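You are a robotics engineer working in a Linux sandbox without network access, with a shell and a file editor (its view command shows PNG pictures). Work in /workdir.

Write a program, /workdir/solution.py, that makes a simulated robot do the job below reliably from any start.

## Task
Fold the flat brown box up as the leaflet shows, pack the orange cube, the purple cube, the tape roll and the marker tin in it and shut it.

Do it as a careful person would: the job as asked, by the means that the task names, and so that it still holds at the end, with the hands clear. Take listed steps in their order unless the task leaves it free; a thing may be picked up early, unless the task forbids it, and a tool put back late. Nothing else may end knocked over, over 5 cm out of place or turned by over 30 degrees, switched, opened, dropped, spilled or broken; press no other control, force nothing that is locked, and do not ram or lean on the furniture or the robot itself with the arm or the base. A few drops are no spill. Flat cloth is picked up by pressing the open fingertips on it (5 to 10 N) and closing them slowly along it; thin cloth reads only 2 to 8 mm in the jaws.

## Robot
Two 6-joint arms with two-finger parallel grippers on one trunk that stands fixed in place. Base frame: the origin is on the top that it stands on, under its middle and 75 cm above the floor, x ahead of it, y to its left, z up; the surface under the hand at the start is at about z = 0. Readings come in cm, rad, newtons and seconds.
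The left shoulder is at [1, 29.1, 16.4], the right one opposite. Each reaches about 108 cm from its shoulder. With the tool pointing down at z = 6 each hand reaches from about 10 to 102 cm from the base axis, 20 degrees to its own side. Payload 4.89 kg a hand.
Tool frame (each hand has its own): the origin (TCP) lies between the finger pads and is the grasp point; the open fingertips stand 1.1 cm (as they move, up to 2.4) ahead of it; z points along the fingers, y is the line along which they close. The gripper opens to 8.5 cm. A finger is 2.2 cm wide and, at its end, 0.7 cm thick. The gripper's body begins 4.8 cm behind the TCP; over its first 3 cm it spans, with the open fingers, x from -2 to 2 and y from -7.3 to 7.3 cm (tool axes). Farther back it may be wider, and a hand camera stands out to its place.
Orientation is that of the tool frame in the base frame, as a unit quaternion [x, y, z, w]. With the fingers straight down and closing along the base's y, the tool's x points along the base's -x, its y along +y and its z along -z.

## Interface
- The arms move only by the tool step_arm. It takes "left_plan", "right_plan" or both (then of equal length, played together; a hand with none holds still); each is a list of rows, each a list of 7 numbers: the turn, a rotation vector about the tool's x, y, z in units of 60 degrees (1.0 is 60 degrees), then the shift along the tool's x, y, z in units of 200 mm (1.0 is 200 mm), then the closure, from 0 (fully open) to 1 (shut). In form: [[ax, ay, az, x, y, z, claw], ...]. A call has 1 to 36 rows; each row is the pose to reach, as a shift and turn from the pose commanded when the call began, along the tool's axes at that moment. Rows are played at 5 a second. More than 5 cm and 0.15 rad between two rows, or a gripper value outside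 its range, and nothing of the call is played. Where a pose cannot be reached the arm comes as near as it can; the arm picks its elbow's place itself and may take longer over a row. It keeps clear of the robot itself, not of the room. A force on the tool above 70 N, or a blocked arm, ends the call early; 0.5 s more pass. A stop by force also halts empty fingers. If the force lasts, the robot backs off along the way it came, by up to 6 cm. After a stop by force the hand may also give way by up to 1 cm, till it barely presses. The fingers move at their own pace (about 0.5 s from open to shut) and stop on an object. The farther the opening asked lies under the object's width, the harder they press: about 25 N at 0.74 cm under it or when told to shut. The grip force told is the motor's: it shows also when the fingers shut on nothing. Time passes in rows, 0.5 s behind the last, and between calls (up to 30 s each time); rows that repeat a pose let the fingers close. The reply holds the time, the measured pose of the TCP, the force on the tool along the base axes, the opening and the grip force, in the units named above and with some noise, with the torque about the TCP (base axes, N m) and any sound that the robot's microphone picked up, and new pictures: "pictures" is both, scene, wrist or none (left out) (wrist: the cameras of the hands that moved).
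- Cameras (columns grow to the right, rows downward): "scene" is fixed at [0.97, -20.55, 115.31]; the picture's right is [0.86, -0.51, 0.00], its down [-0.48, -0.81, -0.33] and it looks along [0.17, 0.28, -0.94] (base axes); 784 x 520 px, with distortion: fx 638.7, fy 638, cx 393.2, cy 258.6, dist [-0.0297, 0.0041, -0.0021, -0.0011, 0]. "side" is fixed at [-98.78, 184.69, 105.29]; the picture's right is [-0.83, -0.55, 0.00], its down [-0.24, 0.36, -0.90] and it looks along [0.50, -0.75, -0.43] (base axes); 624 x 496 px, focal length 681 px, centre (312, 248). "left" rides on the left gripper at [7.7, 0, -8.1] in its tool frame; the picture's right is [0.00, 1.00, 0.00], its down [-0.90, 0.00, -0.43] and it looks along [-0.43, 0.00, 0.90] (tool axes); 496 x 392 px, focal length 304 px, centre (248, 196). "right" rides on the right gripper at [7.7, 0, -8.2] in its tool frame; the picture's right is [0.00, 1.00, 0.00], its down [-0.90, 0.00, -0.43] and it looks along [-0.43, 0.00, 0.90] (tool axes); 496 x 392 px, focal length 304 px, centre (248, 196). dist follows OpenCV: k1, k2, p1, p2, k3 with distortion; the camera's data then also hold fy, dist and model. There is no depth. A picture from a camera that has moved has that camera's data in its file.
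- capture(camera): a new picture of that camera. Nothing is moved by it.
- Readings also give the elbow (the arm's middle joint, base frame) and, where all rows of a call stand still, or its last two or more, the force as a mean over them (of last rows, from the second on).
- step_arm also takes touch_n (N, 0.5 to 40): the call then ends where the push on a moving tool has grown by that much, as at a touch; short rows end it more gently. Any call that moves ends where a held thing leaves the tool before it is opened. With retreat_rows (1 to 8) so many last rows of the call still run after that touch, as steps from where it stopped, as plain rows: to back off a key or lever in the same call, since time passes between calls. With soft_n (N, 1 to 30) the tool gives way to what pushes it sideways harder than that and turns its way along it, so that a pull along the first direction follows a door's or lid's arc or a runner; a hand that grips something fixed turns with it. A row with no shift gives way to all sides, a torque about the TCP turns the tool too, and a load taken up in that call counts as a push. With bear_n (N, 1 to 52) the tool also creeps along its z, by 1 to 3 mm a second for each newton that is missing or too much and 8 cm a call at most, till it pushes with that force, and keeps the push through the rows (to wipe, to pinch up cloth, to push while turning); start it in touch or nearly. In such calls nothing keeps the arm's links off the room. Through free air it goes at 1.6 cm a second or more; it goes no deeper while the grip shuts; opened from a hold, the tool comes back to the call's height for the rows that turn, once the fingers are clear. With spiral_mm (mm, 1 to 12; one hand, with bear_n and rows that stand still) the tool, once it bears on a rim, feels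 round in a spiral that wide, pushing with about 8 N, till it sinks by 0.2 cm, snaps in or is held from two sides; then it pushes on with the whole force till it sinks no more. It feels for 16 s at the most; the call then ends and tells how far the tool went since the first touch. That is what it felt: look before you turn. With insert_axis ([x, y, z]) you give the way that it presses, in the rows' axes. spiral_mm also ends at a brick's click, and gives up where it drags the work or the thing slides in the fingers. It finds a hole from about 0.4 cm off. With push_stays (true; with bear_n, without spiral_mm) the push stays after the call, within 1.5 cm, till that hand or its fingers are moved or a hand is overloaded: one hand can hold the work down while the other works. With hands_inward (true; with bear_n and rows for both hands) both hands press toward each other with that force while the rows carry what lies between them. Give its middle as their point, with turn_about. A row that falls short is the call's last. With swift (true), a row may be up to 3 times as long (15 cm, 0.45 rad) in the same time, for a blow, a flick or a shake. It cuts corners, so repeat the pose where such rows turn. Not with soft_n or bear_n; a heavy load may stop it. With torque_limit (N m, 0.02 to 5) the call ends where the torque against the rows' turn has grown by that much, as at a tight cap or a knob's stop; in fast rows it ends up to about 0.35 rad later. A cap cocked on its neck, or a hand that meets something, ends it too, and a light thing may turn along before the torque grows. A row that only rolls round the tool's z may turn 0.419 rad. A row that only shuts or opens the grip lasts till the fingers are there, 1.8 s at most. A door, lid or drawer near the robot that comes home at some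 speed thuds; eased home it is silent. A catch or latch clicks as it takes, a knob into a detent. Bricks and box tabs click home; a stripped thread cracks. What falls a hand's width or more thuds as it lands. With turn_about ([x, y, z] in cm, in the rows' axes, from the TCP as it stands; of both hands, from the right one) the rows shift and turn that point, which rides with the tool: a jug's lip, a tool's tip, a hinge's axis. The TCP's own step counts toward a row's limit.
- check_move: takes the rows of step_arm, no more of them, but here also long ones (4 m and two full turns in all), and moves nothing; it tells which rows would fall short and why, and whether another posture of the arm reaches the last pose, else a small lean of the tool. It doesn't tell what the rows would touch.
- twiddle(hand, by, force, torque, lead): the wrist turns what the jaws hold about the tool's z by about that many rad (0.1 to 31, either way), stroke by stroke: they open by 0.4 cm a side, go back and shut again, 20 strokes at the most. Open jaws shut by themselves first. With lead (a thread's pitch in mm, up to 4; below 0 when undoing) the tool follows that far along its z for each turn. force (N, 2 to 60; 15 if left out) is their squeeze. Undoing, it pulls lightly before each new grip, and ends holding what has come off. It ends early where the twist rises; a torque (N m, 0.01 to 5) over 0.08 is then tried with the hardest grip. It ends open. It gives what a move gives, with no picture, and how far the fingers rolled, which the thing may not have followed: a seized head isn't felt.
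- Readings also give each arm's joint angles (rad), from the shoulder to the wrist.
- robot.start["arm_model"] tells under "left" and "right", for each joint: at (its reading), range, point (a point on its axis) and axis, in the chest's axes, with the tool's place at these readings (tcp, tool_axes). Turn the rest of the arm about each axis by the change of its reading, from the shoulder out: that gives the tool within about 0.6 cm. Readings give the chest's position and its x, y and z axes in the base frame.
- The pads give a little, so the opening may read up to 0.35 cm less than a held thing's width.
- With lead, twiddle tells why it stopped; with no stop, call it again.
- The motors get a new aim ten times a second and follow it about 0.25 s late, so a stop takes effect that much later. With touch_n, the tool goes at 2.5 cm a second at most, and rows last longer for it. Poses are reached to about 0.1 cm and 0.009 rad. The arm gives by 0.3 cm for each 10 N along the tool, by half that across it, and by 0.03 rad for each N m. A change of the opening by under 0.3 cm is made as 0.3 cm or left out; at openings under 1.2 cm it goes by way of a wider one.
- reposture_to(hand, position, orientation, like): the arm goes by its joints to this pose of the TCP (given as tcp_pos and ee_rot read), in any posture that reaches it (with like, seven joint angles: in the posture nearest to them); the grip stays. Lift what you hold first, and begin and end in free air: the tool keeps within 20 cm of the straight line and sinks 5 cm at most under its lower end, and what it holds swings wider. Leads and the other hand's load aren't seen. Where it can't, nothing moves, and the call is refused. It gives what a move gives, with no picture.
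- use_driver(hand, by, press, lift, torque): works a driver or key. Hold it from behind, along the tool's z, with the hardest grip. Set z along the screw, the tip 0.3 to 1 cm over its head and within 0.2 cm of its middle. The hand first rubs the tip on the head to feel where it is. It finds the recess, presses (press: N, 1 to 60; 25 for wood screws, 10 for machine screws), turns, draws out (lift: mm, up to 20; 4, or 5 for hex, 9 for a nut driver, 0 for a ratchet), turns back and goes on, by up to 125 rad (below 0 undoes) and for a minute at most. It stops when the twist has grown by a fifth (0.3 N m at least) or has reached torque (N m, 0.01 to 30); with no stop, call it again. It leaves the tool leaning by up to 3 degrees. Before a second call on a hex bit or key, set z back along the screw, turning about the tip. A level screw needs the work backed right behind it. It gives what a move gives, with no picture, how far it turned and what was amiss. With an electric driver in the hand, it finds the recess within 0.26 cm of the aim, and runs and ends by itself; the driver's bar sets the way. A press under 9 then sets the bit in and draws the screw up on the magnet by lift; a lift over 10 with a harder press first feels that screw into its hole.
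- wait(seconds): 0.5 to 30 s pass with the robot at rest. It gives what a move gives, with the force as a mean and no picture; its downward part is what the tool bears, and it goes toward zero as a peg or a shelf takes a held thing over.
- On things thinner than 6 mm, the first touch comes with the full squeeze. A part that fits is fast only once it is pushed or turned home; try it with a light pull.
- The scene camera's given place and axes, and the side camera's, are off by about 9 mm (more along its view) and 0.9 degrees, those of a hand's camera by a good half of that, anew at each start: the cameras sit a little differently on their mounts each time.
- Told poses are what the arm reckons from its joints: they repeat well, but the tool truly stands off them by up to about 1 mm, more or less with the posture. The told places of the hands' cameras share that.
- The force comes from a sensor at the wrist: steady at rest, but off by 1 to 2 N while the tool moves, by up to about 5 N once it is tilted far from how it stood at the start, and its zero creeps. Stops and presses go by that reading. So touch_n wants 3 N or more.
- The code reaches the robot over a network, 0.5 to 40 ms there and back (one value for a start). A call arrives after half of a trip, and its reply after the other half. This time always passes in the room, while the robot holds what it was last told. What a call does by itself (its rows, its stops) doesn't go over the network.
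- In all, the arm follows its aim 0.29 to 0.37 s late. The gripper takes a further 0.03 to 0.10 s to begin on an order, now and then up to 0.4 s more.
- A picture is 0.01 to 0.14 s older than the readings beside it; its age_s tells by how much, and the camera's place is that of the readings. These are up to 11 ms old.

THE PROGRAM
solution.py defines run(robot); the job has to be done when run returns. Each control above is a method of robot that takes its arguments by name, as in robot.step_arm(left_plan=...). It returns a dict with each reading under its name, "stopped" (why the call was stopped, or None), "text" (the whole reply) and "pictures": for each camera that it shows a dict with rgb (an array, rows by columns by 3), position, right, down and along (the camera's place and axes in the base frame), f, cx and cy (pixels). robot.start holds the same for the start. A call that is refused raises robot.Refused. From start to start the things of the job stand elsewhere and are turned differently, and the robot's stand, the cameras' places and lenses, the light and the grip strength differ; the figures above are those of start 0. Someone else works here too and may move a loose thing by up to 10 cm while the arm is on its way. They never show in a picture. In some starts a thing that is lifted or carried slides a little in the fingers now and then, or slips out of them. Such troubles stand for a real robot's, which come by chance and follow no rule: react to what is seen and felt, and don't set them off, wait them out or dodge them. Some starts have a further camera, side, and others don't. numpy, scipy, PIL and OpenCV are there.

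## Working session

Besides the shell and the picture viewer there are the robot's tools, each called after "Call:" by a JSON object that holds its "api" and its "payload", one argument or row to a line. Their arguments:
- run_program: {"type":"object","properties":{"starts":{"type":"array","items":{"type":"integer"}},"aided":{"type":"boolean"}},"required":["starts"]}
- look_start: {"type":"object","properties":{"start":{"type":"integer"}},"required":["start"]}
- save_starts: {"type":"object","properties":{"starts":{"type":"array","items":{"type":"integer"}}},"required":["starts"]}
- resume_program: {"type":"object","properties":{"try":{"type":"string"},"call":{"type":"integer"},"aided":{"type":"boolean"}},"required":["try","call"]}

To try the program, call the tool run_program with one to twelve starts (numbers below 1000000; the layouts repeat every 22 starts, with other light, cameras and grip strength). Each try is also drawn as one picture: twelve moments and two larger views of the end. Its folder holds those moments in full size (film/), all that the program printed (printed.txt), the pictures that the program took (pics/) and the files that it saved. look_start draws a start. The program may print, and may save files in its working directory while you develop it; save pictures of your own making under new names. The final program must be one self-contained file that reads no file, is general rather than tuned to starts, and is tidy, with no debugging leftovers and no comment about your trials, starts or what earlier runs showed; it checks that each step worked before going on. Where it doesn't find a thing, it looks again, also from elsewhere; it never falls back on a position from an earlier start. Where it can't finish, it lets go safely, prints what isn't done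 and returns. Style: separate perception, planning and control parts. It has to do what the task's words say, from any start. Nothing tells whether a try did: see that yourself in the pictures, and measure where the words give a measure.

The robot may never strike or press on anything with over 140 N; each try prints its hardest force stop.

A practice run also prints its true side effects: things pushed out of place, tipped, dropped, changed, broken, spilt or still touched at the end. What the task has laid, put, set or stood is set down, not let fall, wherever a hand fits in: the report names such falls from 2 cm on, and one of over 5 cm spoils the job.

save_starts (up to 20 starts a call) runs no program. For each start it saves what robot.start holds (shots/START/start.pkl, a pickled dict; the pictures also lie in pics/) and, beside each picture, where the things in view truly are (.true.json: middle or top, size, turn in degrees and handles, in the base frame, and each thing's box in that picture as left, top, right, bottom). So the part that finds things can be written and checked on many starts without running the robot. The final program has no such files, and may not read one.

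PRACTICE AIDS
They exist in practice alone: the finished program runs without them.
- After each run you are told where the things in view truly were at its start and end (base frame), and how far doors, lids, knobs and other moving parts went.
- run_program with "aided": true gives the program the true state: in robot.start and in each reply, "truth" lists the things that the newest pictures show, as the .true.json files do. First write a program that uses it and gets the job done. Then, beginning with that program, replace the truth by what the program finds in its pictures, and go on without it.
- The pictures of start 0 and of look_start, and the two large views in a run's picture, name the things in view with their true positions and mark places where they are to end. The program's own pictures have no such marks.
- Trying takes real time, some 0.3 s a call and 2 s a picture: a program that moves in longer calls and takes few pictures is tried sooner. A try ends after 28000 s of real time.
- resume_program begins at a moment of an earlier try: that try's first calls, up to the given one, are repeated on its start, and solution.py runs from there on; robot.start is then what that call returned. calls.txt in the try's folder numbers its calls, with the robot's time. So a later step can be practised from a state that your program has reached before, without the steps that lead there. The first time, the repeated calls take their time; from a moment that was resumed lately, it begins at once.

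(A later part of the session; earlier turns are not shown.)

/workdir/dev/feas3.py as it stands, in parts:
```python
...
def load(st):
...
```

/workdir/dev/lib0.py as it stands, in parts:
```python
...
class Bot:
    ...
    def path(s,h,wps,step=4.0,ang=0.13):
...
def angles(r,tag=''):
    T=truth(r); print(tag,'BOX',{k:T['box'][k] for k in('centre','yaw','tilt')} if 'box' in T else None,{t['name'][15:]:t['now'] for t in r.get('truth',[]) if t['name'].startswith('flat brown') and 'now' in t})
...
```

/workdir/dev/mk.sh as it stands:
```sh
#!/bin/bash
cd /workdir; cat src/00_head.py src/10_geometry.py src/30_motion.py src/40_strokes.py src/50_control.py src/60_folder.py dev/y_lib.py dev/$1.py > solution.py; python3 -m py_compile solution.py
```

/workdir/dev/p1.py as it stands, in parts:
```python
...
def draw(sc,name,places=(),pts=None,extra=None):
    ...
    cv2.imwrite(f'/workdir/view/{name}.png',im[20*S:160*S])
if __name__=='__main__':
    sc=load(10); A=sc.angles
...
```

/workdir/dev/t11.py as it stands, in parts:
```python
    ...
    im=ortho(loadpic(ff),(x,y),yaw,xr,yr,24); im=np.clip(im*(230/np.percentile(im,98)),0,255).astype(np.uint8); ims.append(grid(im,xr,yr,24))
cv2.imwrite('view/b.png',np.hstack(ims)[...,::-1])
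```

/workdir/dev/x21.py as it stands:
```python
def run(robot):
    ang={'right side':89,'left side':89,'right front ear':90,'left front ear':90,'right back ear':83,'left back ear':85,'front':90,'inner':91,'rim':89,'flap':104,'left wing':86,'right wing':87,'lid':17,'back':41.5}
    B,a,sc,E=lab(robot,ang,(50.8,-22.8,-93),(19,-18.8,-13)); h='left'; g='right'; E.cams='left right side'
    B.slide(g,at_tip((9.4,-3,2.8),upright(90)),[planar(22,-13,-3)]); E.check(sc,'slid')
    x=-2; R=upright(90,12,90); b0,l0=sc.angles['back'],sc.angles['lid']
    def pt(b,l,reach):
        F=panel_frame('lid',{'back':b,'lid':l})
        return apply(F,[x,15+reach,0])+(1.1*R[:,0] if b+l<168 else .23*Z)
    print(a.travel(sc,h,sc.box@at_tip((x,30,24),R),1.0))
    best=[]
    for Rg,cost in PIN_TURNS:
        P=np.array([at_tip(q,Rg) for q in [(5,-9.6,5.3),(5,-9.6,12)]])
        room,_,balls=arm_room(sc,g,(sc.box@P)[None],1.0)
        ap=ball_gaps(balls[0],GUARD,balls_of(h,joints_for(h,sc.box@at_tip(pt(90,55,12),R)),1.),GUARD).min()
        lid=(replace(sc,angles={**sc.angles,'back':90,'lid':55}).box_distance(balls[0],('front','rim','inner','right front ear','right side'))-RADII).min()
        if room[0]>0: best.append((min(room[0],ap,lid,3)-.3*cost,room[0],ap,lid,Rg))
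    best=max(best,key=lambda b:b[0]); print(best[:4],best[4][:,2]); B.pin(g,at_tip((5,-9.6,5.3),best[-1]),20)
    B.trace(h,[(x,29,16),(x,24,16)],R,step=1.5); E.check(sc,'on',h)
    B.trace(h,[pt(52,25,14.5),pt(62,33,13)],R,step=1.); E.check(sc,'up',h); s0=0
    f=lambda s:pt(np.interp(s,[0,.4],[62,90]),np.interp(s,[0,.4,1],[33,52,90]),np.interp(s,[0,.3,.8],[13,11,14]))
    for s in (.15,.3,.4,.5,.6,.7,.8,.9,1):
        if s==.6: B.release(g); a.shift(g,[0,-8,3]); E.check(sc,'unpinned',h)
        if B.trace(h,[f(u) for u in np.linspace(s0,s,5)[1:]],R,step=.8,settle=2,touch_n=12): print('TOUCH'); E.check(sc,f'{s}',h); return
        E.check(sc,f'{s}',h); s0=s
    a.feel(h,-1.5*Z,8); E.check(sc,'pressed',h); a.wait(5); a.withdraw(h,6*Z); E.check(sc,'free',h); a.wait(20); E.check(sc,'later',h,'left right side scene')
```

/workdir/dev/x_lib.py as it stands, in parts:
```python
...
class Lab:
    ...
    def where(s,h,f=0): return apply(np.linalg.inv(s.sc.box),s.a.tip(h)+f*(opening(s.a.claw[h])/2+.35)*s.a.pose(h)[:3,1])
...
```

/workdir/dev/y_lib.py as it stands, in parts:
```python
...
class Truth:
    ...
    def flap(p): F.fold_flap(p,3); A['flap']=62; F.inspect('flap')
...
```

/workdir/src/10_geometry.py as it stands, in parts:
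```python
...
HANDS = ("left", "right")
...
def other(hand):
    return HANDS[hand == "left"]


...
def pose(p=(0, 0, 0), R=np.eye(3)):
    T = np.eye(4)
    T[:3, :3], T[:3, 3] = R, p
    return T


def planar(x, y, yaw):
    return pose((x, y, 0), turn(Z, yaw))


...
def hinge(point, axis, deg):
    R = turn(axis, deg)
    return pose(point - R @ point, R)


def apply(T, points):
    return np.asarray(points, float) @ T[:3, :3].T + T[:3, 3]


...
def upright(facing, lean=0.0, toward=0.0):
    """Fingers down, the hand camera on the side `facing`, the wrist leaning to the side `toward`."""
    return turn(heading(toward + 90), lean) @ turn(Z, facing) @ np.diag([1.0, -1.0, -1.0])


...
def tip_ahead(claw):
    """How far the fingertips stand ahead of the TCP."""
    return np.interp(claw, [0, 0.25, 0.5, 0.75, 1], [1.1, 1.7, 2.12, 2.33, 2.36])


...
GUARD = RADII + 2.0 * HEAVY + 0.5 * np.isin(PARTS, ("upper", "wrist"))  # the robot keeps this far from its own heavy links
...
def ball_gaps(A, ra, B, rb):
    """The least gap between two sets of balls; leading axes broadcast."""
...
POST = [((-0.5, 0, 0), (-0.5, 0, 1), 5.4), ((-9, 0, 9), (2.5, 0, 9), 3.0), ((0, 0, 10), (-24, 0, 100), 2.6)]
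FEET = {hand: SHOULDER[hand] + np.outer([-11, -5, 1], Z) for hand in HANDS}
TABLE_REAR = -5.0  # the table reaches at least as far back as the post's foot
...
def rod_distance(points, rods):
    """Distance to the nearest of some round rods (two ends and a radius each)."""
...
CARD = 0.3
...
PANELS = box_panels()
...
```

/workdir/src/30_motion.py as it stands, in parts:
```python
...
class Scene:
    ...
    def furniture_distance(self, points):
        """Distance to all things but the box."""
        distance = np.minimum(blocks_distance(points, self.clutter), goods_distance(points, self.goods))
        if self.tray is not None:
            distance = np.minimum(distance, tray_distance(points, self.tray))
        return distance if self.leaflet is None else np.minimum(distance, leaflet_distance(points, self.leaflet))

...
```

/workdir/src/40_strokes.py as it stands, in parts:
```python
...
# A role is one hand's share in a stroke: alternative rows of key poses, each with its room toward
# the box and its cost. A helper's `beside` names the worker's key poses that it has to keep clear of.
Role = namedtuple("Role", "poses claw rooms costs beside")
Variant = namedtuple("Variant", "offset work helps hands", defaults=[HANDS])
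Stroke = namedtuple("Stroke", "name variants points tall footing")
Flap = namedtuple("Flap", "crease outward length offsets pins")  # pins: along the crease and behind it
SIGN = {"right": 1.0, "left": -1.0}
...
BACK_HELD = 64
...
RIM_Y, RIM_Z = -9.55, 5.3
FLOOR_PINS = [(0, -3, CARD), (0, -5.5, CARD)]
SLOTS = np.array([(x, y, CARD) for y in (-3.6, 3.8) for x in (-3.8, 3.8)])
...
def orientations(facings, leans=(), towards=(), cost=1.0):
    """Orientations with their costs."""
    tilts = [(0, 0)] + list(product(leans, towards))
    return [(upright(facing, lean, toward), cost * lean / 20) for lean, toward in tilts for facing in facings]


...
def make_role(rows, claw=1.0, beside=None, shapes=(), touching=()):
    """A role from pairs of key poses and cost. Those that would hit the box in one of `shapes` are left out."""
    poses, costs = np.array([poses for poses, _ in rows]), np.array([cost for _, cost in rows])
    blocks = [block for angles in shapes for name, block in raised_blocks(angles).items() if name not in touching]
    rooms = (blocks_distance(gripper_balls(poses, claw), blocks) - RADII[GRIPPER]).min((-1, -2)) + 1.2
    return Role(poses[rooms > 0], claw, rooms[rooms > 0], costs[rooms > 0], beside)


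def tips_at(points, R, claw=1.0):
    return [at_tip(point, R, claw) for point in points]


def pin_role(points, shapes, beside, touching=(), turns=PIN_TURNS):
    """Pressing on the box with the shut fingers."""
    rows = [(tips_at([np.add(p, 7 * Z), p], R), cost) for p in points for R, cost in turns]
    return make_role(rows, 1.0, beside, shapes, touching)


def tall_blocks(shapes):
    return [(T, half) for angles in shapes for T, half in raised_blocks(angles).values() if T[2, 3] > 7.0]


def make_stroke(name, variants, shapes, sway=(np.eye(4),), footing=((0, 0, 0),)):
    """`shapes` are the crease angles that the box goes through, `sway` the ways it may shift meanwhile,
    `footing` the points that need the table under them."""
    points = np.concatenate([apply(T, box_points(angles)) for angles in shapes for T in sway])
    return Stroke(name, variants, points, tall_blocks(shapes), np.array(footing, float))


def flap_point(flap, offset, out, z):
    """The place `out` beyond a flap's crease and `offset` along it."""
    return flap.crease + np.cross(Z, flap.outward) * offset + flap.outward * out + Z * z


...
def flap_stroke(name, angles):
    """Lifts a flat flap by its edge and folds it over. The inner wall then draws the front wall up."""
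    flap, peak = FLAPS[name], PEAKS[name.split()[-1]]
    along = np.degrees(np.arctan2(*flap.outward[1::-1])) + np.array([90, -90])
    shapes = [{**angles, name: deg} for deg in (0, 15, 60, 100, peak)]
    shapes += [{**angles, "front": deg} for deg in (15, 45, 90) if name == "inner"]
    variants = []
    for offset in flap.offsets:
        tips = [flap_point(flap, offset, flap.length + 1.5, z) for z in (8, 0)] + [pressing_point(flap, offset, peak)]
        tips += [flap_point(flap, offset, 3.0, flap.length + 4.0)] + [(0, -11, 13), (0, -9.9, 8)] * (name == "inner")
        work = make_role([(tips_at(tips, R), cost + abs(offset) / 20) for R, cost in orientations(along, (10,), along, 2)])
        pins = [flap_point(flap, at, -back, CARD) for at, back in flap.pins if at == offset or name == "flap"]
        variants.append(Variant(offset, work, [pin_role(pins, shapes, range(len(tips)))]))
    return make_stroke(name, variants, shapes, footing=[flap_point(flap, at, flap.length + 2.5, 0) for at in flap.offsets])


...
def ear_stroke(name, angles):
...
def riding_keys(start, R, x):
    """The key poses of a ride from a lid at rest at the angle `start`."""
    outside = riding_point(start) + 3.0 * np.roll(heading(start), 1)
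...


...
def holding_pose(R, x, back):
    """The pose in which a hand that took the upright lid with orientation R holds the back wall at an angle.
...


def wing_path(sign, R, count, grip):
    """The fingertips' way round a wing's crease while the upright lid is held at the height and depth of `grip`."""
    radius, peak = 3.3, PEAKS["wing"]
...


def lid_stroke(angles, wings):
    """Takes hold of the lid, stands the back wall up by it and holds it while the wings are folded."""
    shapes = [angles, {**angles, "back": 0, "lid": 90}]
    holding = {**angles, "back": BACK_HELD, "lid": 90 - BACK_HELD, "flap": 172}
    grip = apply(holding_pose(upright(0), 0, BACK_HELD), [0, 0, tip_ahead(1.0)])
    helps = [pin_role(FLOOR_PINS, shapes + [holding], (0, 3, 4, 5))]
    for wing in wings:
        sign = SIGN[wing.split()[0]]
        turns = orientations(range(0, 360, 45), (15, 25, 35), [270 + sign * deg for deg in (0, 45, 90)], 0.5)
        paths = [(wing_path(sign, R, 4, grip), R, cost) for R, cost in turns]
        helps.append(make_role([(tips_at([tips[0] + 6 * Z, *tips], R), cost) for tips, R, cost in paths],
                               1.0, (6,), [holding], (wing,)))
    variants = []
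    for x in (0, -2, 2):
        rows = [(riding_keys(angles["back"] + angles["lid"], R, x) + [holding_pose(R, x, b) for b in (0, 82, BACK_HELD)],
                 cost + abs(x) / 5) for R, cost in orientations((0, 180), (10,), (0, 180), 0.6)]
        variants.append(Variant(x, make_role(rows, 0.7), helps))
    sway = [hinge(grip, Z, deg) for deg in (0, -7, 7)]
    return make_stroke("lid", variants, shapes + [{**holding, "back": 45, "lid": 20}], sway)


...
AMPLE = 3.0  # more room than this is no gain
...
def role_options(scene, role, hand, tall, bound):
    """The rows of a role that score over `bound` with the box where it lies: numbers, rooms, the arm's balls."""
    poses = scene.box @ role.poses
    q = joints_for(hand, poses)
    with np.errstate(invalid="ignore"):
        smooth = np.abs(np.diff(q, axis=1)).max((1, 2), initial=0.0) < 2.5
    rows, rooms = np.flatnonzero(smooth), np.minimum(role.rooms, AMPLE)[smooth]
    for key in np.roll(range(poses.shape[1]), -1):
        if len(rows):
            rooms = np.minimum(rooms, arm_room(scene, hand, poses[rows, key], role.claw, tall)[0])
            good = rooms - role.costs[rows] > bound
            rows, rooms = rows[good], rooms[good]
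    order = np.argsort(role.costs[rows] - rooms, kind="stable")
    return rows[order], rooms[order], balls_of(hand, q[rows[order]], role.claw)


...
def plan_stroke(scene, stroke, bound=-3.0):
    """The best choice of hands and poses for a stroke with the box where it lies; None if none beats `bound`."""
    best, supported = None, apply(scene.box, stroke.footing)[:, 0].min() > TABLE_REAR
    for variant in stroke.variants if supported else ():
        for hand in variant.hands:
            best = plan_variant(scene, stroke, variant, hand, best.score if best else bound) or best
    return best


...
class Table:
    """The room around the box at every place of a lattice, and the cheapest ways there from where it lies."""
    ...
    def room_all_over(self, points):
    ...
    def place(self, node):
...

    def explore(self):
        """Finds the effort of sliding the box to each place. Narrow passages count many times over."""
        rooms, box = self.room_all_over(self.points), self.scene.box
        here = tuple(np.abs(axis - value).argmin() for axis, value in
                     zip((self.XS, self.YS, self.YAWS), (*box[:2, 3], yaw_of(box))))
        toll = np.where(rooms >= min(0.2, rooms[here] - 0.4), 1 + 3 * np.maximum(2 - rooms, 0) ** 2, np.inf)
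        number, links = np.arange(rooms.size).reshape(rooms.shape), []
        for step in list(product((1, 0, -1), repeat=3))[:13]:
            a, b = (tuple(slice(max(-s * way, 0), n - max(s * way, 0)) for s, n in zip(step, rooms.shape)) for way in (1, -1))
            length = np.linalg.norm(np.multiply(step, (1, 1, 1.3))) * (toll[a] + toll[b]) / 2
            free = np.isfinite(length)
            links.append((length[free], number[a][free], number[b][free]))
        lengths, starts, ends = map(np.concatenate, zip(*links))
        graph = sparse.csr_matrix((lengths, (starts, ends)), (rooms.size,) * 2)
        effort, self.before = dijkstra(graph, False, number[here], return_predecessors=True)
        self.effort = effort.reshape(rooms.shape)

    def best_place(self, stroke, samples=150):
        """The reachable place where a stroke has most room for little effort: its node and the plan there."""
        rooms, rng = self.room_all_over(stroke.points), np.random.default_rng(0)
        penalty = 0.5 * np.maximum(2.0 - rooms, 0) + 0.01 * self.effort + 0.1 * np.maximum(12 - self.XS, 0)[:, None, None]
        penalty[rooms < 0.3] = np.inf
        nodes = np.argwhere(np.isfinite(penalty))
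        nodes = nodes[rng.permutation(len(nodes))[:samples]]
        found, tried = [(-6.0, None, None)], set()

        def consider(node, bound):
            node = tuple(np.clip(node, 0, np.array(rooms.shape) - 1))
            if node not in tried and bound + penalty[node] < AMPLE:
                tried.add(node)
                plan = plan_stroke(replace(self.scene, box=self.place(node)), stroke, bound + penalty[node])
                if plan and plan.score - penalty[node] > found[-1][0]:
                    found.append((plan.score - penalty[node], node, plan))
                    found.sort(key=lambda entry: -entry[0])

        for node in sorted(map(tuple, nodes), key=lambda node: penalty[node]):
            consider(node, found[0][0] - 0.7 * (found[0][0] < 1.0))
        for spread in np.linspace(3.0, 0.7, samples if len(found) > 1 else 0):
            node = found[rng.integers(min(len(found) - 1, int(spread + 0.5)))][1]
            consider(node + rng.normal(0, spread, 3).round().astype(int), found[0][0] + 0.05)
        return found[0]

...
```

View /workdir/view/a.png

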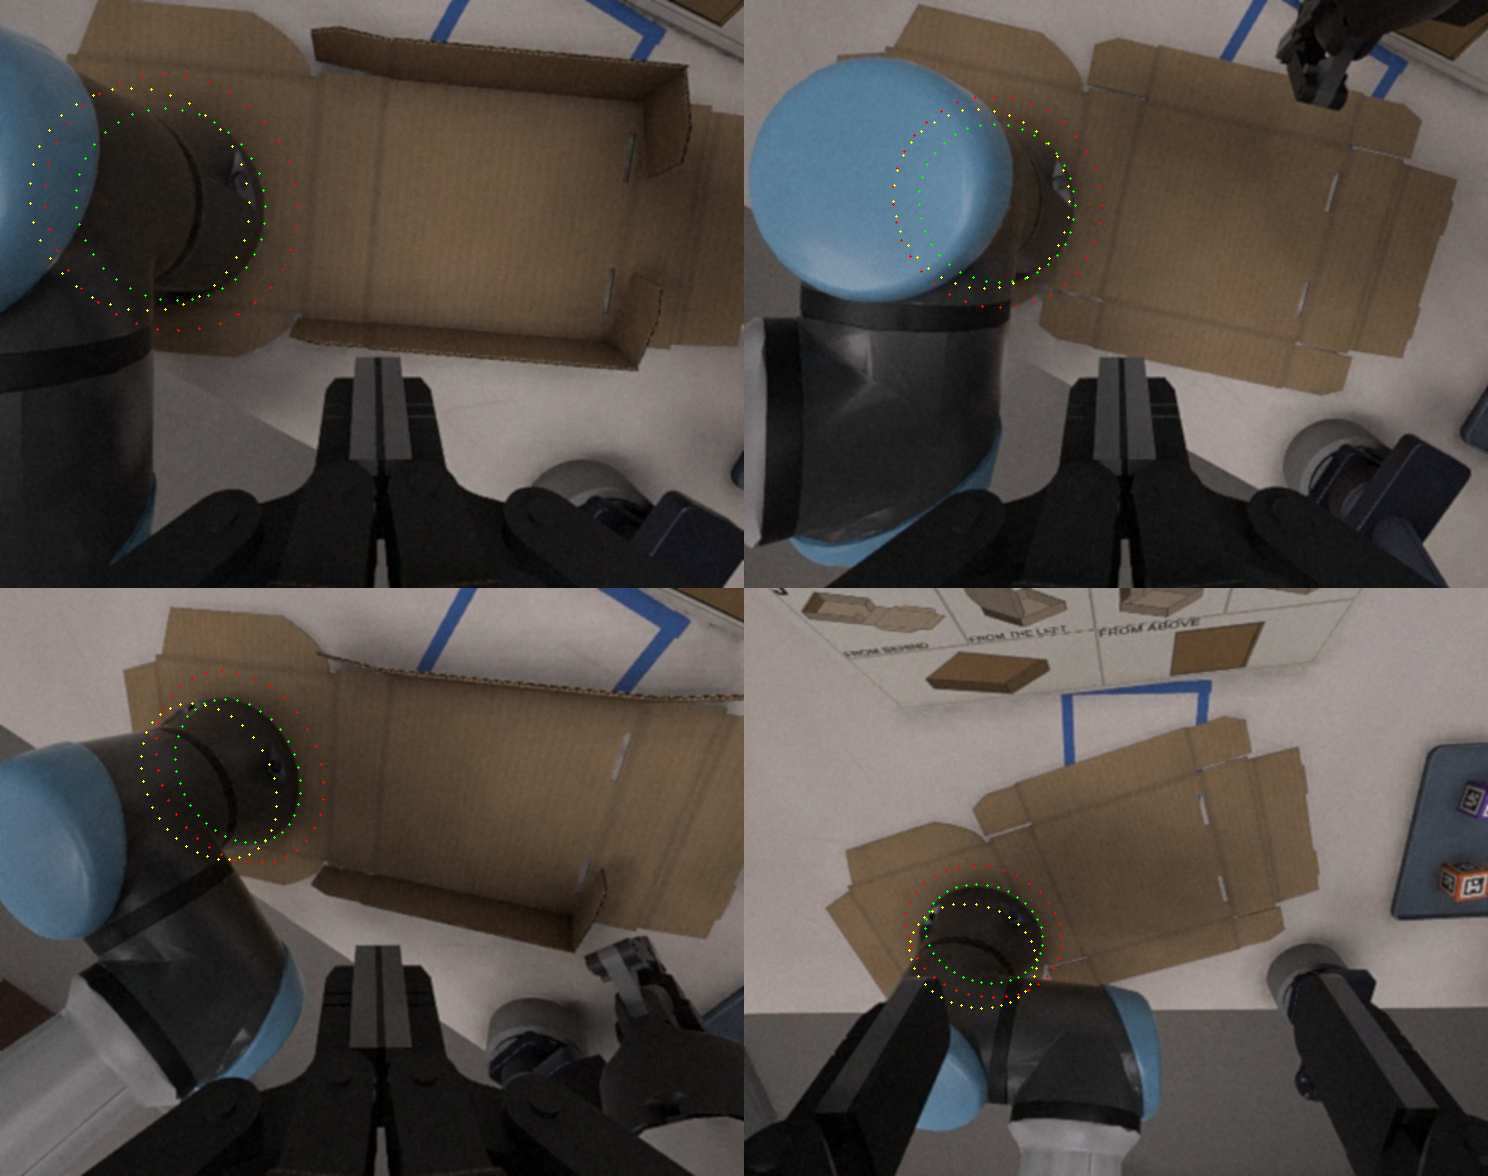

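```bash
cd /workdir && cat > dev/p3.py <<'E'
import sys; sys.path.insert(0,'/workdir/dev')
from p1 import *
sc=load(int(sys.argv[1])); A=sc.angles
for n in PANELS:
    if 'side' in n or 'ear' in n: A[n]=84
A.update(front=90,inner=90,rim=90,flap=62,lid=42)
s=lid_stroke(A,['right wing','left wing'])
def room3(box,r):
    P=apply(box,s.points); up=P[:,2]>.6
    rods=[POST[0],POST[1],POST[2]]+[(f[0]-9*Z,f[0]-4.5*Z,10.0) for f in FEET.values()]
    d=sc.furniture_distance(P)
    dp=rod_distance(P,POST)
    df=np.min([np.hypot(*(P-f[0])[:,:2].T)-np.where(P[:,2]>5.6,r,10.0) for f in FEET.values()],0)
    return d.min(),dp[up].min(),df[up].min()
for pl in [(22,4,0),(22,4,15),(25,2,40),(24,8,-10),(25,14,0),(26,20,-15),(27,28,-20),(13,13,70),(16,10,60),(19,7,50),(18,4,-20),(18,8,-30)]:
    sc.box=planar(*pl); tall=[(sc.box@T,h) for T,h in s.tall]; o=[]
    for hand in HANDS:
        v=s.variants[0]; f=lambda role,h:(lambda r:round(float(r.max()),1) if len(r) else None)(role_options(sc,role,h,tall,-9)[1])
        o.append((hand[0],f(v.work,hand),[f(r,other(hand)) for r in v.helps]))
    p=plan_stroke(sc,s,-8)
    print(pl,np.round(room3(sc.box,10),1),round(room3(sc.box,7.7)[2],1),o,p and (p.hand,round(p.room,1)))
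E
OMP_NUM_THREADS=1 python3 dev/p3.py 10
```

```text
(22, 4, 0) [1.4 5.5 0.9] 3.2 [('l', -2.6, [3.0, 2.7, 2.3]), ('r', 3.0, [3.0, 2.6, 2.7])] ('right', np.float64(-1.6))
(22, 4, 15) [0.6 6.4 1. ] 3.3 [('l', -7.9, [3.0, 2.7, 2.3]), ('r', -0.9, [3.0, 1.9, 2.5])] ('right', np.float64(-4.9))
(25, 2, 40) [-1.9  2.3  3.8] 6.1 [('l', 0.8, [3.0, 2.7, 2.6]), ('r', 3.0, [3.0, 2.0, 2.6])] ('left', np.float64(1.5))
(24, 8, -10) [-0.   6.   0.3] 2.6 [('l', -2.9, [3.0, 2.7, 2.7]), ('r', 3.0, [3.0, 2.7, 2.7])] ('right', np.float64(-2.7))
(25, 14, 0) [ 0.6  9.2 -4.9] -2.6 [('l', -5.7, [3.0, 2.7, 2.7]), ('r', None, [2.5, 2.1, 2.5])] ('left', np.float64(-5.2))
(26, 20, -15) [-2.3 14.2  1.3] 1.3 [('l', 0.7, [3.0, 2.6, 2.5]), ('r', None, [3.0, 2.6, 2.0])] ('left', np.float64(-0.3))
(27, 28, -20) [-0.6 21.2  3.5] 3.5 [('l', 3.0, [3.0, 2.6, 2.0]), ('r', None, [3.0, 2.6, 1.5])] ('left', np.float64(-1.0))
(13, 13, 70) [6.7 1.9 1.1] 1.1 [('l', 2.7, [3.0, 2.5, 0.6]), ('r', 3.0, [-0.3, -5.3, -1.1])] ('left', np.float64(0.0))
(16, 10, 60) [ 3.7  1.2 -2. ] 0.3 [('l', 1.2, [3.0, 2.7, 0.8]), ('r', 3.0, [-1.0, -4.3, -0.4])] ('left', np.float64(0.7))
(19, 7, 50) [ 1.1  1.3 -2.2] 0.1 [('l', 2.0, [3.0, 2.7, 2.0]), ('r', 3.0, [1.7, -4.7, 1.3])] ('left', np.float64(1.4))
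(18, 4, -20) [ 1.2 -1.   1.5] 3.8 [('l', -1.8, [3.0, 2.7, 2.7]), ('r', 3.0, [3.0, 2.7, 2.7])] ('left', np.float64(-1.2))
(18, 8, -30) [1.2 1.5 2.8] 4.4 [('l', 0.0, [3.0, 2.7, 2.7]), ('r', 3.0, [3.0, 2.7, 2.6])] ('left', np.float64(0.6))
```

```bash
cd /workdir && cat > dev/p4.py <<'E'
import sys; sys.path.insert(0,'/workdir/dev')
from p1 import *
sc=load(int(sys.argv[1])); A=sc.angles
for n in PANELS:
    if 'side' in n or 'ear' in n: A[n]=84
A.update(front=90,inner=90,rim=90,flap=62,lid=42)
def lid2(angles,wings,wl,hl,ht,step=45):
    shapes = [angles, {**angles, "back": 0, "lid": 90}]
    holding = {**angles, "back": BACK_HELD, "lid": 90 - BACK_HELD, "flap": 172}
    grip = apply(holding_pose(upright(0), 0, BACK_HELD), [0, 0, tip_ahead(1.0)])
    helps = [pin_role(FLOOR_PINS, shapes + [holding], (0, 3, 4, 5))]
    for wing in wings:
        sign = SIGN[wing.split()[0]]
        turns = orientations(range(0, 360, step), hl, [270 + sign * deg for deg in ht], 0.5)
        paths = [(wing_path(sign, R, 4, grip), R, cost) for R, cost in turns]
        helps.append(make_role([(tips_at([tips[0] + 6 * Z, *tips], R), cost*0) for tips, R, cost in paths], 1.0, (6,), [holding], (wing,)))
    variants = []
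    for x in (0, -2, 2):
        rows = [(riding_keys(angles["back"] + angles["lid"], R, x) + [holding_pose(R, x, b) for b in (0, 82, BACK_HELD)], 0*cost ) for R, cost in orientations((0, 180), wl, (0, 180), 0.6)]
        variants.append(Variant(x, make_role(rows, 0.7), helps))
    sway = [hinge(grip, Z, deg) for deg in (0, -7, 7)]
    return make_stroke("lid", variants, shapes + [{**holding, "back": 45, "lid": 20}], sway)
def full(sc,s,hand):
    tall=[(sc.box@T,h) for T,h in s.tall]; best=(-9,)
    H=[role_options(sc,r,other(hand),tall,-3) for r in s.variants[0].helps]
    if any(len(h[0])==0 for h in H): return best
    for v in s.variants:
        rows,rooms,balls=role_options(sc,v.work,hand,tall,-3)
        for row,room,keys in zip(rows,rooms,balls):
            rs=[room]+[np.minimum(hr,np.min([ball_gaps(hb,GUARD,keys[k],GUARD).min(1) for k in role.beside],0)).max() for role,(_,hr,hb) in zip(v.helps,H)]
            best=max(best,(round(float(min(rs)),1),*[round(float(r),1) for r in rs]))
    return best
W=['right wing','left wing']
S=[lid2(A,W,(10,),(15,25,35),(0,45,90)),lid2(A,W,(10,20,30),(15,25,35),(0,45,90)),lid2(A,W,(10,),(15,30,45,60),(0,30,60,90,110))]
print([len(h.poses) for h in S[2].variants[0].helps],[len(v.work.poses) for v in S[1].variants])
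for pl in [(22,4,0),(22,4,15),(24,8,-10),(26,20,-15),(27,28,-20),(13,13,70),(16,10,60),(19,7,50),(18,4,-20),(18,8,-30)]:
    sc.box=planar(*pl); print(pl,*[max((full(sc,s,h),h[0]) for h in HANDS) for s in S],sep='  ')
E
OMP_NUM_THREADS=1 python3 dev/p4.py 10
```

```text
[264, 166, 166] [14, 14, 14]
(22, 4, 0)  ((-1.6, 3.0, -1.6, -1.3, 2.7), 'r')  ((-1.6, 3.0, -1.6, -1.3, 2.7), 'r')  ((-1.6, 3.0, -1.6, -0.1, 2.7), 'r')
(22, 4, 15)  ((-4.5, -2.5, -4.5, -0.9, -4.5), 'r')  ((-4.5, -2.5, -4.5, -0.9, -4.5), 'r')  ((-4.5, -2.0, -4.5, -1.2, 1.0), 'r')
(24, 8, -10)  ((-2.3, 3.0, -2.3, -1.6, 2.7), 'r')  ((-1.4, -1.2, 3.0, -1.4, 2.0), 'l')  ((-2.3, 3.0, -2.3, 0.4, 2.8), 'r')
(26, 20, -15)  ((-0.2, 1.3, 3.0, 2.0, -0.2), 'l')  ((0.0, 2.3, 3.0, 0.3, 0.0), 'l')  ((0.0, 1.3, 3.0, 0.7, 0.0), 'l')
(27, 28, -20)  ((-1.0, 3.0, 2.5, 2.3, -1.0), 'l')  ((-1.0, 3.0, 2.5, 2.3, -1.0), 'l')  ((-1.0, 3.0, 2.5, 2.3, -1.0), 'l')
(13, 13, 70)  ((0.1, 0.3, 3.0, 0.1, 0.6), 'l')  ((0.1, 0.3, 3.0, 0.1, 0.6), 'l')  ((1.3, 3.0, 3.0, 2.4, 1.3), 'l')
(16, 10, 60)  ((0.7, 1.2, 3.0, 2.1, 0.7), 'l')  ((0.7, 2.0, 3.0, 1.9, 0.7), 'l')  ((1.8, 1.8, 3.0, 2.8, 1.8), 'l')
(19, 7, 50)  ((1.5, 1.5, 3.0, 2.6, 1.5), 'l')  ((1.5, 2.6, 3.0, 2.6, 1.5), 'l')  ((2.0, 2.5, 3.0, 2.8, 2.0), 'l')
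(18, 4, -20)  ((-1.2, -1.2, 3.0, 2.0, 2.0), 'l')  ((-0.3, -0.3, 3.0, 0.7, 2.3), 'l')  ((0.0, 3.0, 0.0, 0.4, 2.8), 'r')
(18, 8, -30)  ((0.6, 0.6, 3.0, 2.0, 1.9), 'l')  ((1.3, 1.3, 3.0, 1.9, 1.9), 'l')  ((0.6, 0.6, 3.0, 2.8, 1.6), 'l')
```

```bash
cd /workdir && python3 - <<'E'
p='src/40_strokes.py'; s=open(p).read()
s=s.replace("FLOOR_PINS = [(0, -3, CARD), (0, -5.5, CARD)]","FLOOR_PINS = [(0, -3, CARD), (0, -5.5, CARD), (-5, -4, CARD), (5, -4, CARD)]")
s=s.replace("turns = orientations(range(0, 360, 45), (15, 25, 35), [270 + sign * deg for deg in (0, 45, 90)], 0.5)","turns = orientations(range(0, 360, 45), (15, 30, 45), [270 + sign * deg for deg in (0, 40, 80, 110)], 0.4)")
s=s.replace("for R, cost in orientations((0, 180), (10,), (0, 180), 0.6)]","for R, cost in orientations((0, 180), (10, 20), (0, 180), 0.6)]")
open(p,'w').write(s)
E
dev/mk.sh z1; cat > dev/p5.py <<'E'
import sys; sys.path.insert(0,'/workdir/dev')
from p1 import *
def diag(sc,s,n=300):
    T=Table(sc); T.explore(); R=T.room_all_over(s.points); ok=np.isfinite(T.effort)
    print('fit',(R>.3).sum(),'reach',(ok&(R>.3)).sum(),'all reach',ok.sum())
    rng=np.random.default_rng(0); N=np.argwhere(R>0.0); out=[]
    for nn in N[rng.permutation(len(N))[:n]]:
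        p=plan_stroke(replace(sc,box=T.place(nn)),s)
        if p: out.append((round(float(p.room),1),round(float(p.score),1),round(float(R[tuple(nn)]),1),int(T.XS[nn[0]]),int(T.YS[nn[1]]),int(T.YAWS[nn[2]]),p.hand,float(T.effort[tuple(nn)].round())))
    out.sort(reverse=True); print(*out[:6],sep='\n'); print('reachable',[o for o in out if o[-1]<1e9][:3]); return [planar(*o[3:6]) for o in out[:2]]
if __name__=='__main__':
    sc=load(15); A=sc.angles; A.update({n:84 for n in PANELS if 'side' in n or 'ear' in n}); A['right back ear']=0; sc.box=planar(7,15,50)
    draw(sc,'a',diag(sc,ear_stroke('right back ear',A)))
    sc=load(4); A=sc.angles; A.update({n:84 for n in PANELS if 'side' in n or 'ear' in n}); A.update(front=90,rim=90,inner=90); sc.box=planar(11,15,55)
    draw(sc,'b',diag(sc,flap_stroke('flap',A)))
    cv2.imwrite('view/a.png',np.hstack([cv2.imread('view/a.png'),cv2.imread('view/b.png')]))
E
OMP_NUM_THREADS=1 python3 dev/p5.py
```

```text
fit 783 reach 152 all reach 193
(3.0, 1.8, 0.2, 15, 8, 10, 'left', inf)
(3.0, 1.8, 0.1, 16, 10, 5, 'left', inf)
(3.0, 1.5, 2.7, 14, 15, -10, 'left', inf)
(3.0, 1.5, 2.3, 16, 15, -5, 'left', inf)
(3.0, 1.5, 1.4, 16, 13, 0, 'left', inf)
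(3.0, 1.5, 0.6, 17, 15, 0, 'left', inf)
reachable []
fit 2146 reach 2143 all reach 4343
(0.7, -1.2, 0.2, 17, 18, -10, 'left', inf)
(0.3, -1.6, 0.5, 9, 15, -25, 'left', 26.0)
(-0.1, -1.0, 0.6, 6, 16, -35, 'left', 31.0)
(-0.3, -2.1, 0.8, 9, 16, -25, 'left', 26.0)
(-0.6, -2.4, 0.4, 13, 16, -15, 'left', 21.0)
(-0.6, -2.4, 0.3, 6, 15, -30, 'left', 29.0)
reachable [(0.3, -1.6, 0.5, 9, 15, -25, 'left', 26.0), (-0.1, -1.0, 0.6, 6, 16, -35, 'left', 31.0), (-0.3, -2.1, 0.8, 9, 16, -25, 'left', 26.0)]
```

View /workdir/view/a.png

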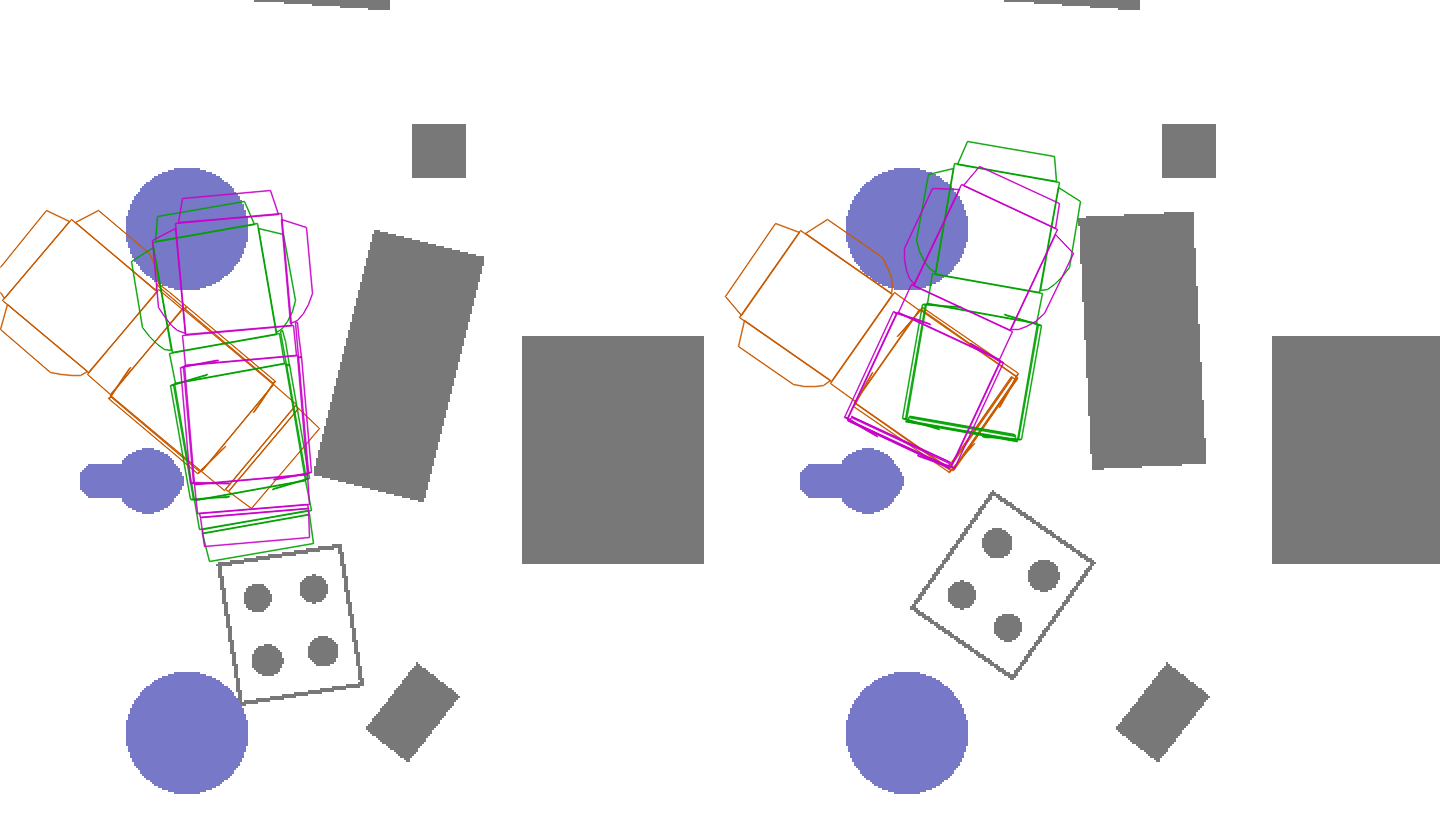

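```bash
cd /workdir && python3 - <<'E'
p='src/40_strokes.py'; s=open(p).read()
def rep(a,b,n=1):
    global s
    assert s.count(a)>=1,a
    s=s.replace(a,b)
rep('''# the box and its cost. A helper's `beside` names the worker's key poses that it has to keep clear of.
Role = namedtuple("Role", "poses claw rooms costs beside")''','''# the box and its cost. A helper's `beside` names the worker's key poses that it has to keep clear of.
# A role that `presses` needs the table under its last pose.
Role = namedtuple("Role", "poses claw rooms costs beside presses", defaults=[False])''')
rep('"name variants points tall footing"','"name variants points tall"')
rep("return make_role(rows, 1.0, beside, shapes, touching)","return make_role(rows, 1.0, beside, shapes, touching)._replace(presses=True)")
rep('''def make_stroke(name, variants, shapes, sway=(np.eye(4),), footing=((0, 0, 0),)):
    """`shapes` are the crease angles that the box goes through, `sway` the ways it may shift meanwhile,
    `footing` the points that need the table under them."""''','''def make_stroke(name, variants, shapes, sway=(np.eye(4),)):
    """`shapes` are the crease angles that the box goes through, `sway` the ways it may shift meanwhile."""''')
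rep("tall_blocks(shapes), np.array(footing, float))","tall_blocks(shapes))")
rep("return make_stroke(name, variants, shapes, footing=[flap_point(flap, at, flap.length + 2.5, 0) for at in flap.offsets])","return make_stroke(name, variants, shapes)")
rep('''        smooth = np.abs(np.diff(q, axis=1)).max((1, 2), initial=0.0) < 2.5
    rows, rooms = np.flatnonzero(smooth), np.minimum(role.rooms, AMPLE)[smooth]''','''        usable = np.abs(np.diff(q, axis=1)).max((1, 2), initial=0.0) < 2.5
    if role.presses:
        usable &= poses[:, -1, 0, 3] > TABLE_REAR
    rows, rooms = np.flatnonzero(usable), np.minimum(role.rooms, AMPLE)[usable]''')
rep('''    best, supported = None, apply(scene.box, stroke.footing)[:, 0].min() > TABLE_REAR
    for variant in stroke.variants if supported else ():''','''    best = None
    for variant in stroke.variants:''')
rep("toll = np.where(rooms >= min(0.2, rooms[here] - 0.4), 1 + 3 * np.maximum(2 - rooms, 0) ** 2, np.inf)",
    "toll = np.where(rooms >= min(-0.7, rooms[here] - 0.4), 1 + np.maximum(2 - rooms, 0) ** 4, np.inf)")
open(p,'w').write(s)
E
dev/mk.sh z1; export OMP_NUM_THREADS=1; (python3 dev/feas3.py 15 1 10 13 > /tmp/f1.txt 2>&1 & python3 dev/feas3.py 4 12 14 0 > /tmp/f2.txt 2>&1; wait); cat /tmp/f1.txt /tmp/f2.txt
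```

```text
15 9 90s Rside:r2.0 >(9,20,80) Lside:r1.6 LFE:r3.0 LBE:l2.0 >(7,15,50) RFE:r2.9 >(15,15,-5) RBE:l2.9 >(17,15,-5) inner:r3.0 roll:r2.8 >(18,19,80) flap:l3.0 >(12,16,80) swing:l3.0 >(13,15,75) lid:l1.6 >(10,19,100) tape r:l2.3 marker:r1.9 orange:r2.5 purple:r2.4 >(6,18,100) shut:l3.0
1 8 76s >(13,15,5) Rside:r3.0 >(18,16,15) Lside:l2.7 RFE:r3.0 >(19,15,5) RBE:l3.0 >(20,18,20) LFE:r3.0 >(12,14,55) LBE:l2.9 inner:r3.0 roll:l3.0 flap:l2.0 >(12,16,80) swing:l3.0 >(13,15,75) lid:l1.6 >(21,10,60) tape r:l2.3 marker:l2.0 orange:r2.4 purple:r2.5 shut:l1.9
10 7 73s Rside:r2.6 >(17,18,25) Lside:l2.7 RFE:r3.0 LFE:r2.0 >(24,15,5) RBE:l3.0 >(11,15,55) LBE:l3.0 inner:r3.0 roll:r2.9 >(22,12,75) flap:l3.0 >(11,15,75) swing:l3.0 >(13,15,75) lid:l1.6 tape r:r2.3 marker:r2.5 orange:r2.5 purple:r2.5 >(22,3,-15) shut:l3.0
13 5 69s Rside:r3.0 >(17,18,25) Lside:l2.7 RFE:r3.0 LFE:r2.0 >(22,13,5) RBE:l3.0 >(12,13,50) LBE:l3.0 inner:r3.0 roll:l3.0 flap:l2.9 >(12,16,80) swing:l3.0 lid:l0.6!! >(21,11,70) tape r:l2.3 marker:r2.3 orange:l2.4 purple:r2.3 shut:l2.5
4 9 114s Rside:r2.2 >(15,19,25) Lside:l2.6 RFE:r2.5 >(18,21,25) LFE:r3.0 >(7,17,65) LBE:l3.0 >(12,16,-15) RBE:l2.7 >(11,16,65) inner:r3.0 roll:l2.3 >(21,11,70) flap:l3.0 >(12,16,80) swing:l3.0 >(13,15,75) lid:l1.6 tape r:r2.3 marker:r2.3 orange:r2.5 purple:r2.2 >(19,12,75) shut:l2.9
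12 7 133s Rside:r2.8 >(16,18,25) Lside:l2.7 RFE:r3.0 >(28,20,5) RBE:l3.0 LFE:r2.9 >(13,16,60) LBE:l2.7 inner:r3.0 roll:l2.4 >(24,16,-15) flap:l3.0 >(31,32,-5) swing:l2.9 >(12,12,-55) lid:l1.5 >(15,10,-55) tape r:l2.2 marker:r2.4 orange:l2.5 purple:l2.4 shut:r1.9
14 5 68s Lside:l3.0 Rside:r1.7 RFE:r3.0 LFE:r1.9 >(22,13,5) RBE:l3.0 >(16,11,45) LBE:l3.0 inner:r3.0 roll:r3.0 >(24,11,75) flap:l3.0 >(12,16,80) swing:l3.0 >(25,5,50) lid:l2.5 tape r:l2.3 marker:l2.2 orange:l2.5 purple:l2.5 shut:l1.6
0 7 73s Lside:l3.0 >(17,15,5) Rside:l2.7 RFE:r2.9 >(21,15,-5) RBE:l3.0 >(23,13,10) LFE:r3.0 >(12,12,45) LBE:l3.0 inner:r3.0 roll:r2.9 >(26,10,75) flap:l2.8 >(12,16,80) swing:l3.0 >(25,5,50) lid:l2.5 tape r:r2.5 marker:l2.6 orange:r2.3 purple:l2.2 shut:l1.6
```

```bash
cd /workdir && grep -il "click\|sound\|heard" runs/*/calls.txt runs/*/printed.txt | head; head -c 600 runs/071_start8/calls.txt; echo; grep -n "ratchet\|pinched\|pin \|look" runs/071_start8/printed.txt | tail -22 | cut -c1-200;  grep -n "ratchet" -A2 runs/071_start17/printed.txt runs/071_start1/printed.txt runs/068_start7/printed.txt| cut -c1-200; python3 - <<'E'
import pickle
L=pickle.load(open('runs/071_start17/log.pkl','rb'))
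for t in L[-1]['truth']:
    if 'wall' in t['name'] or t['name']=='flat brown box': print(t)
print(L[-1]['reply'].keys())
E
```

```text
1 1.3 s step_arm
2 3.0 s step_arm
3 8.6 s step_arm
4 10.3 s step_arm
5 10.3 s capture
6 16.0 s step_arm
7 17.8 s step_arm
8 17.8 s capture
9 21.7 s step_arm
10 21.7 s capture
11 23.7 s step_arm
12 23.7 s capture
13 29.4 s step_arm
14 31.1 s step_arm
15 31.2 s capture
16 36.9 s step_arm
17 38.6 s step_arm
18 38.6 s capture
19 44.4 s step_arm
20 46.1 s step_arm
21 46.1 s capture
22 50.0 s step_arm
23 50.1 s capture
24 52.0 s step_arm
25 52.0 s capture
26 57.9 s step_arm
27 59.6 s step_arm
28 59.6 s capture
29 62.6 s step_arm
30 62.6 s capture
31 68.1 s step_arm
32 69.5 s step_arm
33 75.2 s step_
24:   pin [-5.   4.9  0.4] [ 0.   0.2 -1. ] [-6.3  9.4 39.6]
26:   look BOX=(19.2, 19.0, 0.2, 20.0, 0) RFE=82.3 Rside=80.5
28:   pin [5.  5.  0.4] [-0.1  0.1 -1. ] [-11.    1.6  39.4]
30:   look BOX=(19.3, 19.0, 0.2, 20.0, 0) LFE=82.8
32:   look BOX=(24.1, 11.9, 0.2, 15.0, 0) Rside=84.3
34:   pin [-5.  -5.   0.3] [ 0.  0. -1.] [ -6.  -10.2  40.2]
36:   look RBE=84.9
38:   look BOX=(17.0, 9.9, 0.2, 40.0, 0) Rside=84.5
40:   pin [ 0.1 -5.   0.3] [ 0.  0. -1.] [-5.7 -9.7 37.7]
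42:   look LBE=83.7
44:   pin [0.  6.8 0.3] [ 0.  0. -1.] [-8.   9.5 49.2]
50:   pinched [  0.  -15.7   2.4] F [ 0.9 -5.9 -0.4] w 0.27 front=3.4 inner=79.0 rim=7.7
51:   look BOX=(17.1, 9.9, 0.2, 40.0, 0) front=47.2 inner=22.5 rim=3.3
53:   pin [5.  3.  0.3] [ 0.  0. -1.] [-8.6  6.6 39.8]
57:   pinched [-5.  -9.6  2. ] F [-0.2  0.3 -0.3] w 0.92 BOX=(17.1, 9.9, 0.2, 40.0, 0) rim=59.4
58:   pin [ 6.  -9.7  5.5] [-0.2  0.  -1. ] [-8.4  1.  47.3]
59:   ratchet [ 6.  -9.8  5.5] F [-5.6  4.8 45.1] w 0.0 BOX=(17.2, 10.0, 0.3, 40.0, 1) inner=96.9 rim=83.6
60:   ratchet [ 6.  -9.8  5.5] F [-4.1  4.5 44.2] w 0.0 
61:   ratchet [ 6.1 -9.8  5.4] F [-4.7  4.8 44.4] w 0.0 BOX=(17.3, 10.0, 0.3, 39.0, 1) inner=93.1 rim=87.5
62:   look BOX=(17.3, 10.0, 0.2, 39.0, 0)
64:   look BOX=(23.1, 26.0, 0.2, -5.0, 0) Rside=90.1
66:   pin [-0.  -2.9  0.4] [-0.1  0.1 -1. ] [ -7.6 -10.5  48.2]
runs/071_start17/printed.txt:57:   ratchet [ 6.1 -9.7  5.6] F [-1.8  6.5 47.2] w 0.0 BOX=(14.2, 10.0, 0.4, 50.0, 2) Rside=88.4 inner=107.6 rim=69.9
runs/071_start17/printed.txt:58:   ratchet [ 6.1 -9.7  5.6] F [-1.2  6.6 47.2] w 0.0 BOX=(14.3, 10.0, 0.3, 49.0, 1)
runs/071_start17/printed.txt:59:   ratchet [ 6.1 -9.8  5.5] F [-1.4  5.1 45.8] w 0.0 BOX=(14.3, 10.1, 0.4, 49.0, 1)
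runs/071_start17/printed.txt-60-   look BOX=(14.3, 10.1, 0.2, 49.0, 0) inner=90.2 rim=88.9
runs/071_start17/printed.txt-61-  move to [18. -9.] -20.0 for flap 3.0
--
runs/071_start1/printed.txt:67:   ratchet [-5.9 -9.5  5.3] F [-9.1  1.5 44.1] w 0.0 BOX=(12.2, 14.0, 0.2, 55.0, 0) Rside=88.8 inner=100.6 rim=79.8
runs/071_start1/printed.txt:68:   ratchet [-5.9 -9.5  5.3] F [-8.4  1.1 44.7] w 0.0 inner=90.7 rim=89.9
runs/071_start1/printed.txt:69:   ratchet [-5.8 -9.5  5.3] F [-7.1  0.9 44.2] w 0.0 BOX=(12.2, 14.1, 0.2, 55.0, 0)
runs/071_start1/printed.txt-70-   look BOX=(12.2, 14.0, 0.2, 55.0, 0)
runs/071_start1/printed.txt-71-  move to [24. 30.] 5.0 for flap 3.0
--
runs/068_start7/printed.txt:50:   ratchet [-5.9 -9.5  5.2] F [-10.2   0.7  44. ] w 0.0 Lside=89.3 Rside=89.3 inner=90.5 rim=90.1
runs/068_start7/printed.txt:51:   ratchet [-5.8 -9.5  5.2] F [-9.2  0.6 43.2] w 0.0 BOX=(12.4, 16.2, 0.2, 60.0, 0)
runs/068_start7/printed.txt:52:   ratchet [-5.8 -9.5  5.2] F [-6.7  1.2 45. ] w 0.0 BOX=(12.4, 16.3, 0.2, 60.0, 0)
runs/068_start7/printed.txt-53-   look BOX=(12.4, 16.2, 0.2, 60.0, 0)
runs/068_start7/printed.txt-54-  move to [ 11. -16.] -20.0 for flap 3.0
{'name': 'flat brown box', 'centre': [18.0, -8.9, 0.2], 'size': [18.8, 19.8, 0.3], 'yaw': -20.0, 'tilt': 0, 'foot_top_z': [0.0, 0.3]}
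{'name': 'flat brown box back wall', 'centre': [22.2, 2.8, 0.2], 'moves': 'turns', 'axis': [0.94, -0.34, 0.0], 'pivot': [21.4, 0.4, 0.2], 'now': 0.3, 'shut_open': [90.0, 0.0]}
{'name': 'flat brown box wall top', 'centre': [14.8, -17.9, 5.2], 'moves': 'turns', 'axis': [-0.94, 0.34, 0.0], 'pivot': [14.7, -18.3, 5.2], 'now': 88.7, 'shut_open': [90.0, 0.0]}
{'name': 'flat brown box inner wall', 'centre': [14.9, -17.6, 2.7], 'handles': [[14.9, -17.5, 1.0]], 'moves': 'turns', 'axis': [-0.94, 0.34, 0.0], 'pivot': [14.9, -17.6, 5.2], 'now': 90.4, 'shut_open': [90.0, 0.0]}
dict_keys(['stopped', 'time_s', 'left_tcp_pos', 'left_ee_rot', 'left_contact_force', 'left_wrist_torque', 'left_grip_width', 'left_gripper_force', 'left_joint angles', 'left_elbow', 'right_tcp_pos', 'right_ee_rot', 'right_contact_force', 'right_wrist_torque', 'right_grip_width', 'right_gripper_force', 'right_joint angles', 'right_elbow', "right joints allow a turn about the tool's z of", 'chest position', 'chest axes'])
```

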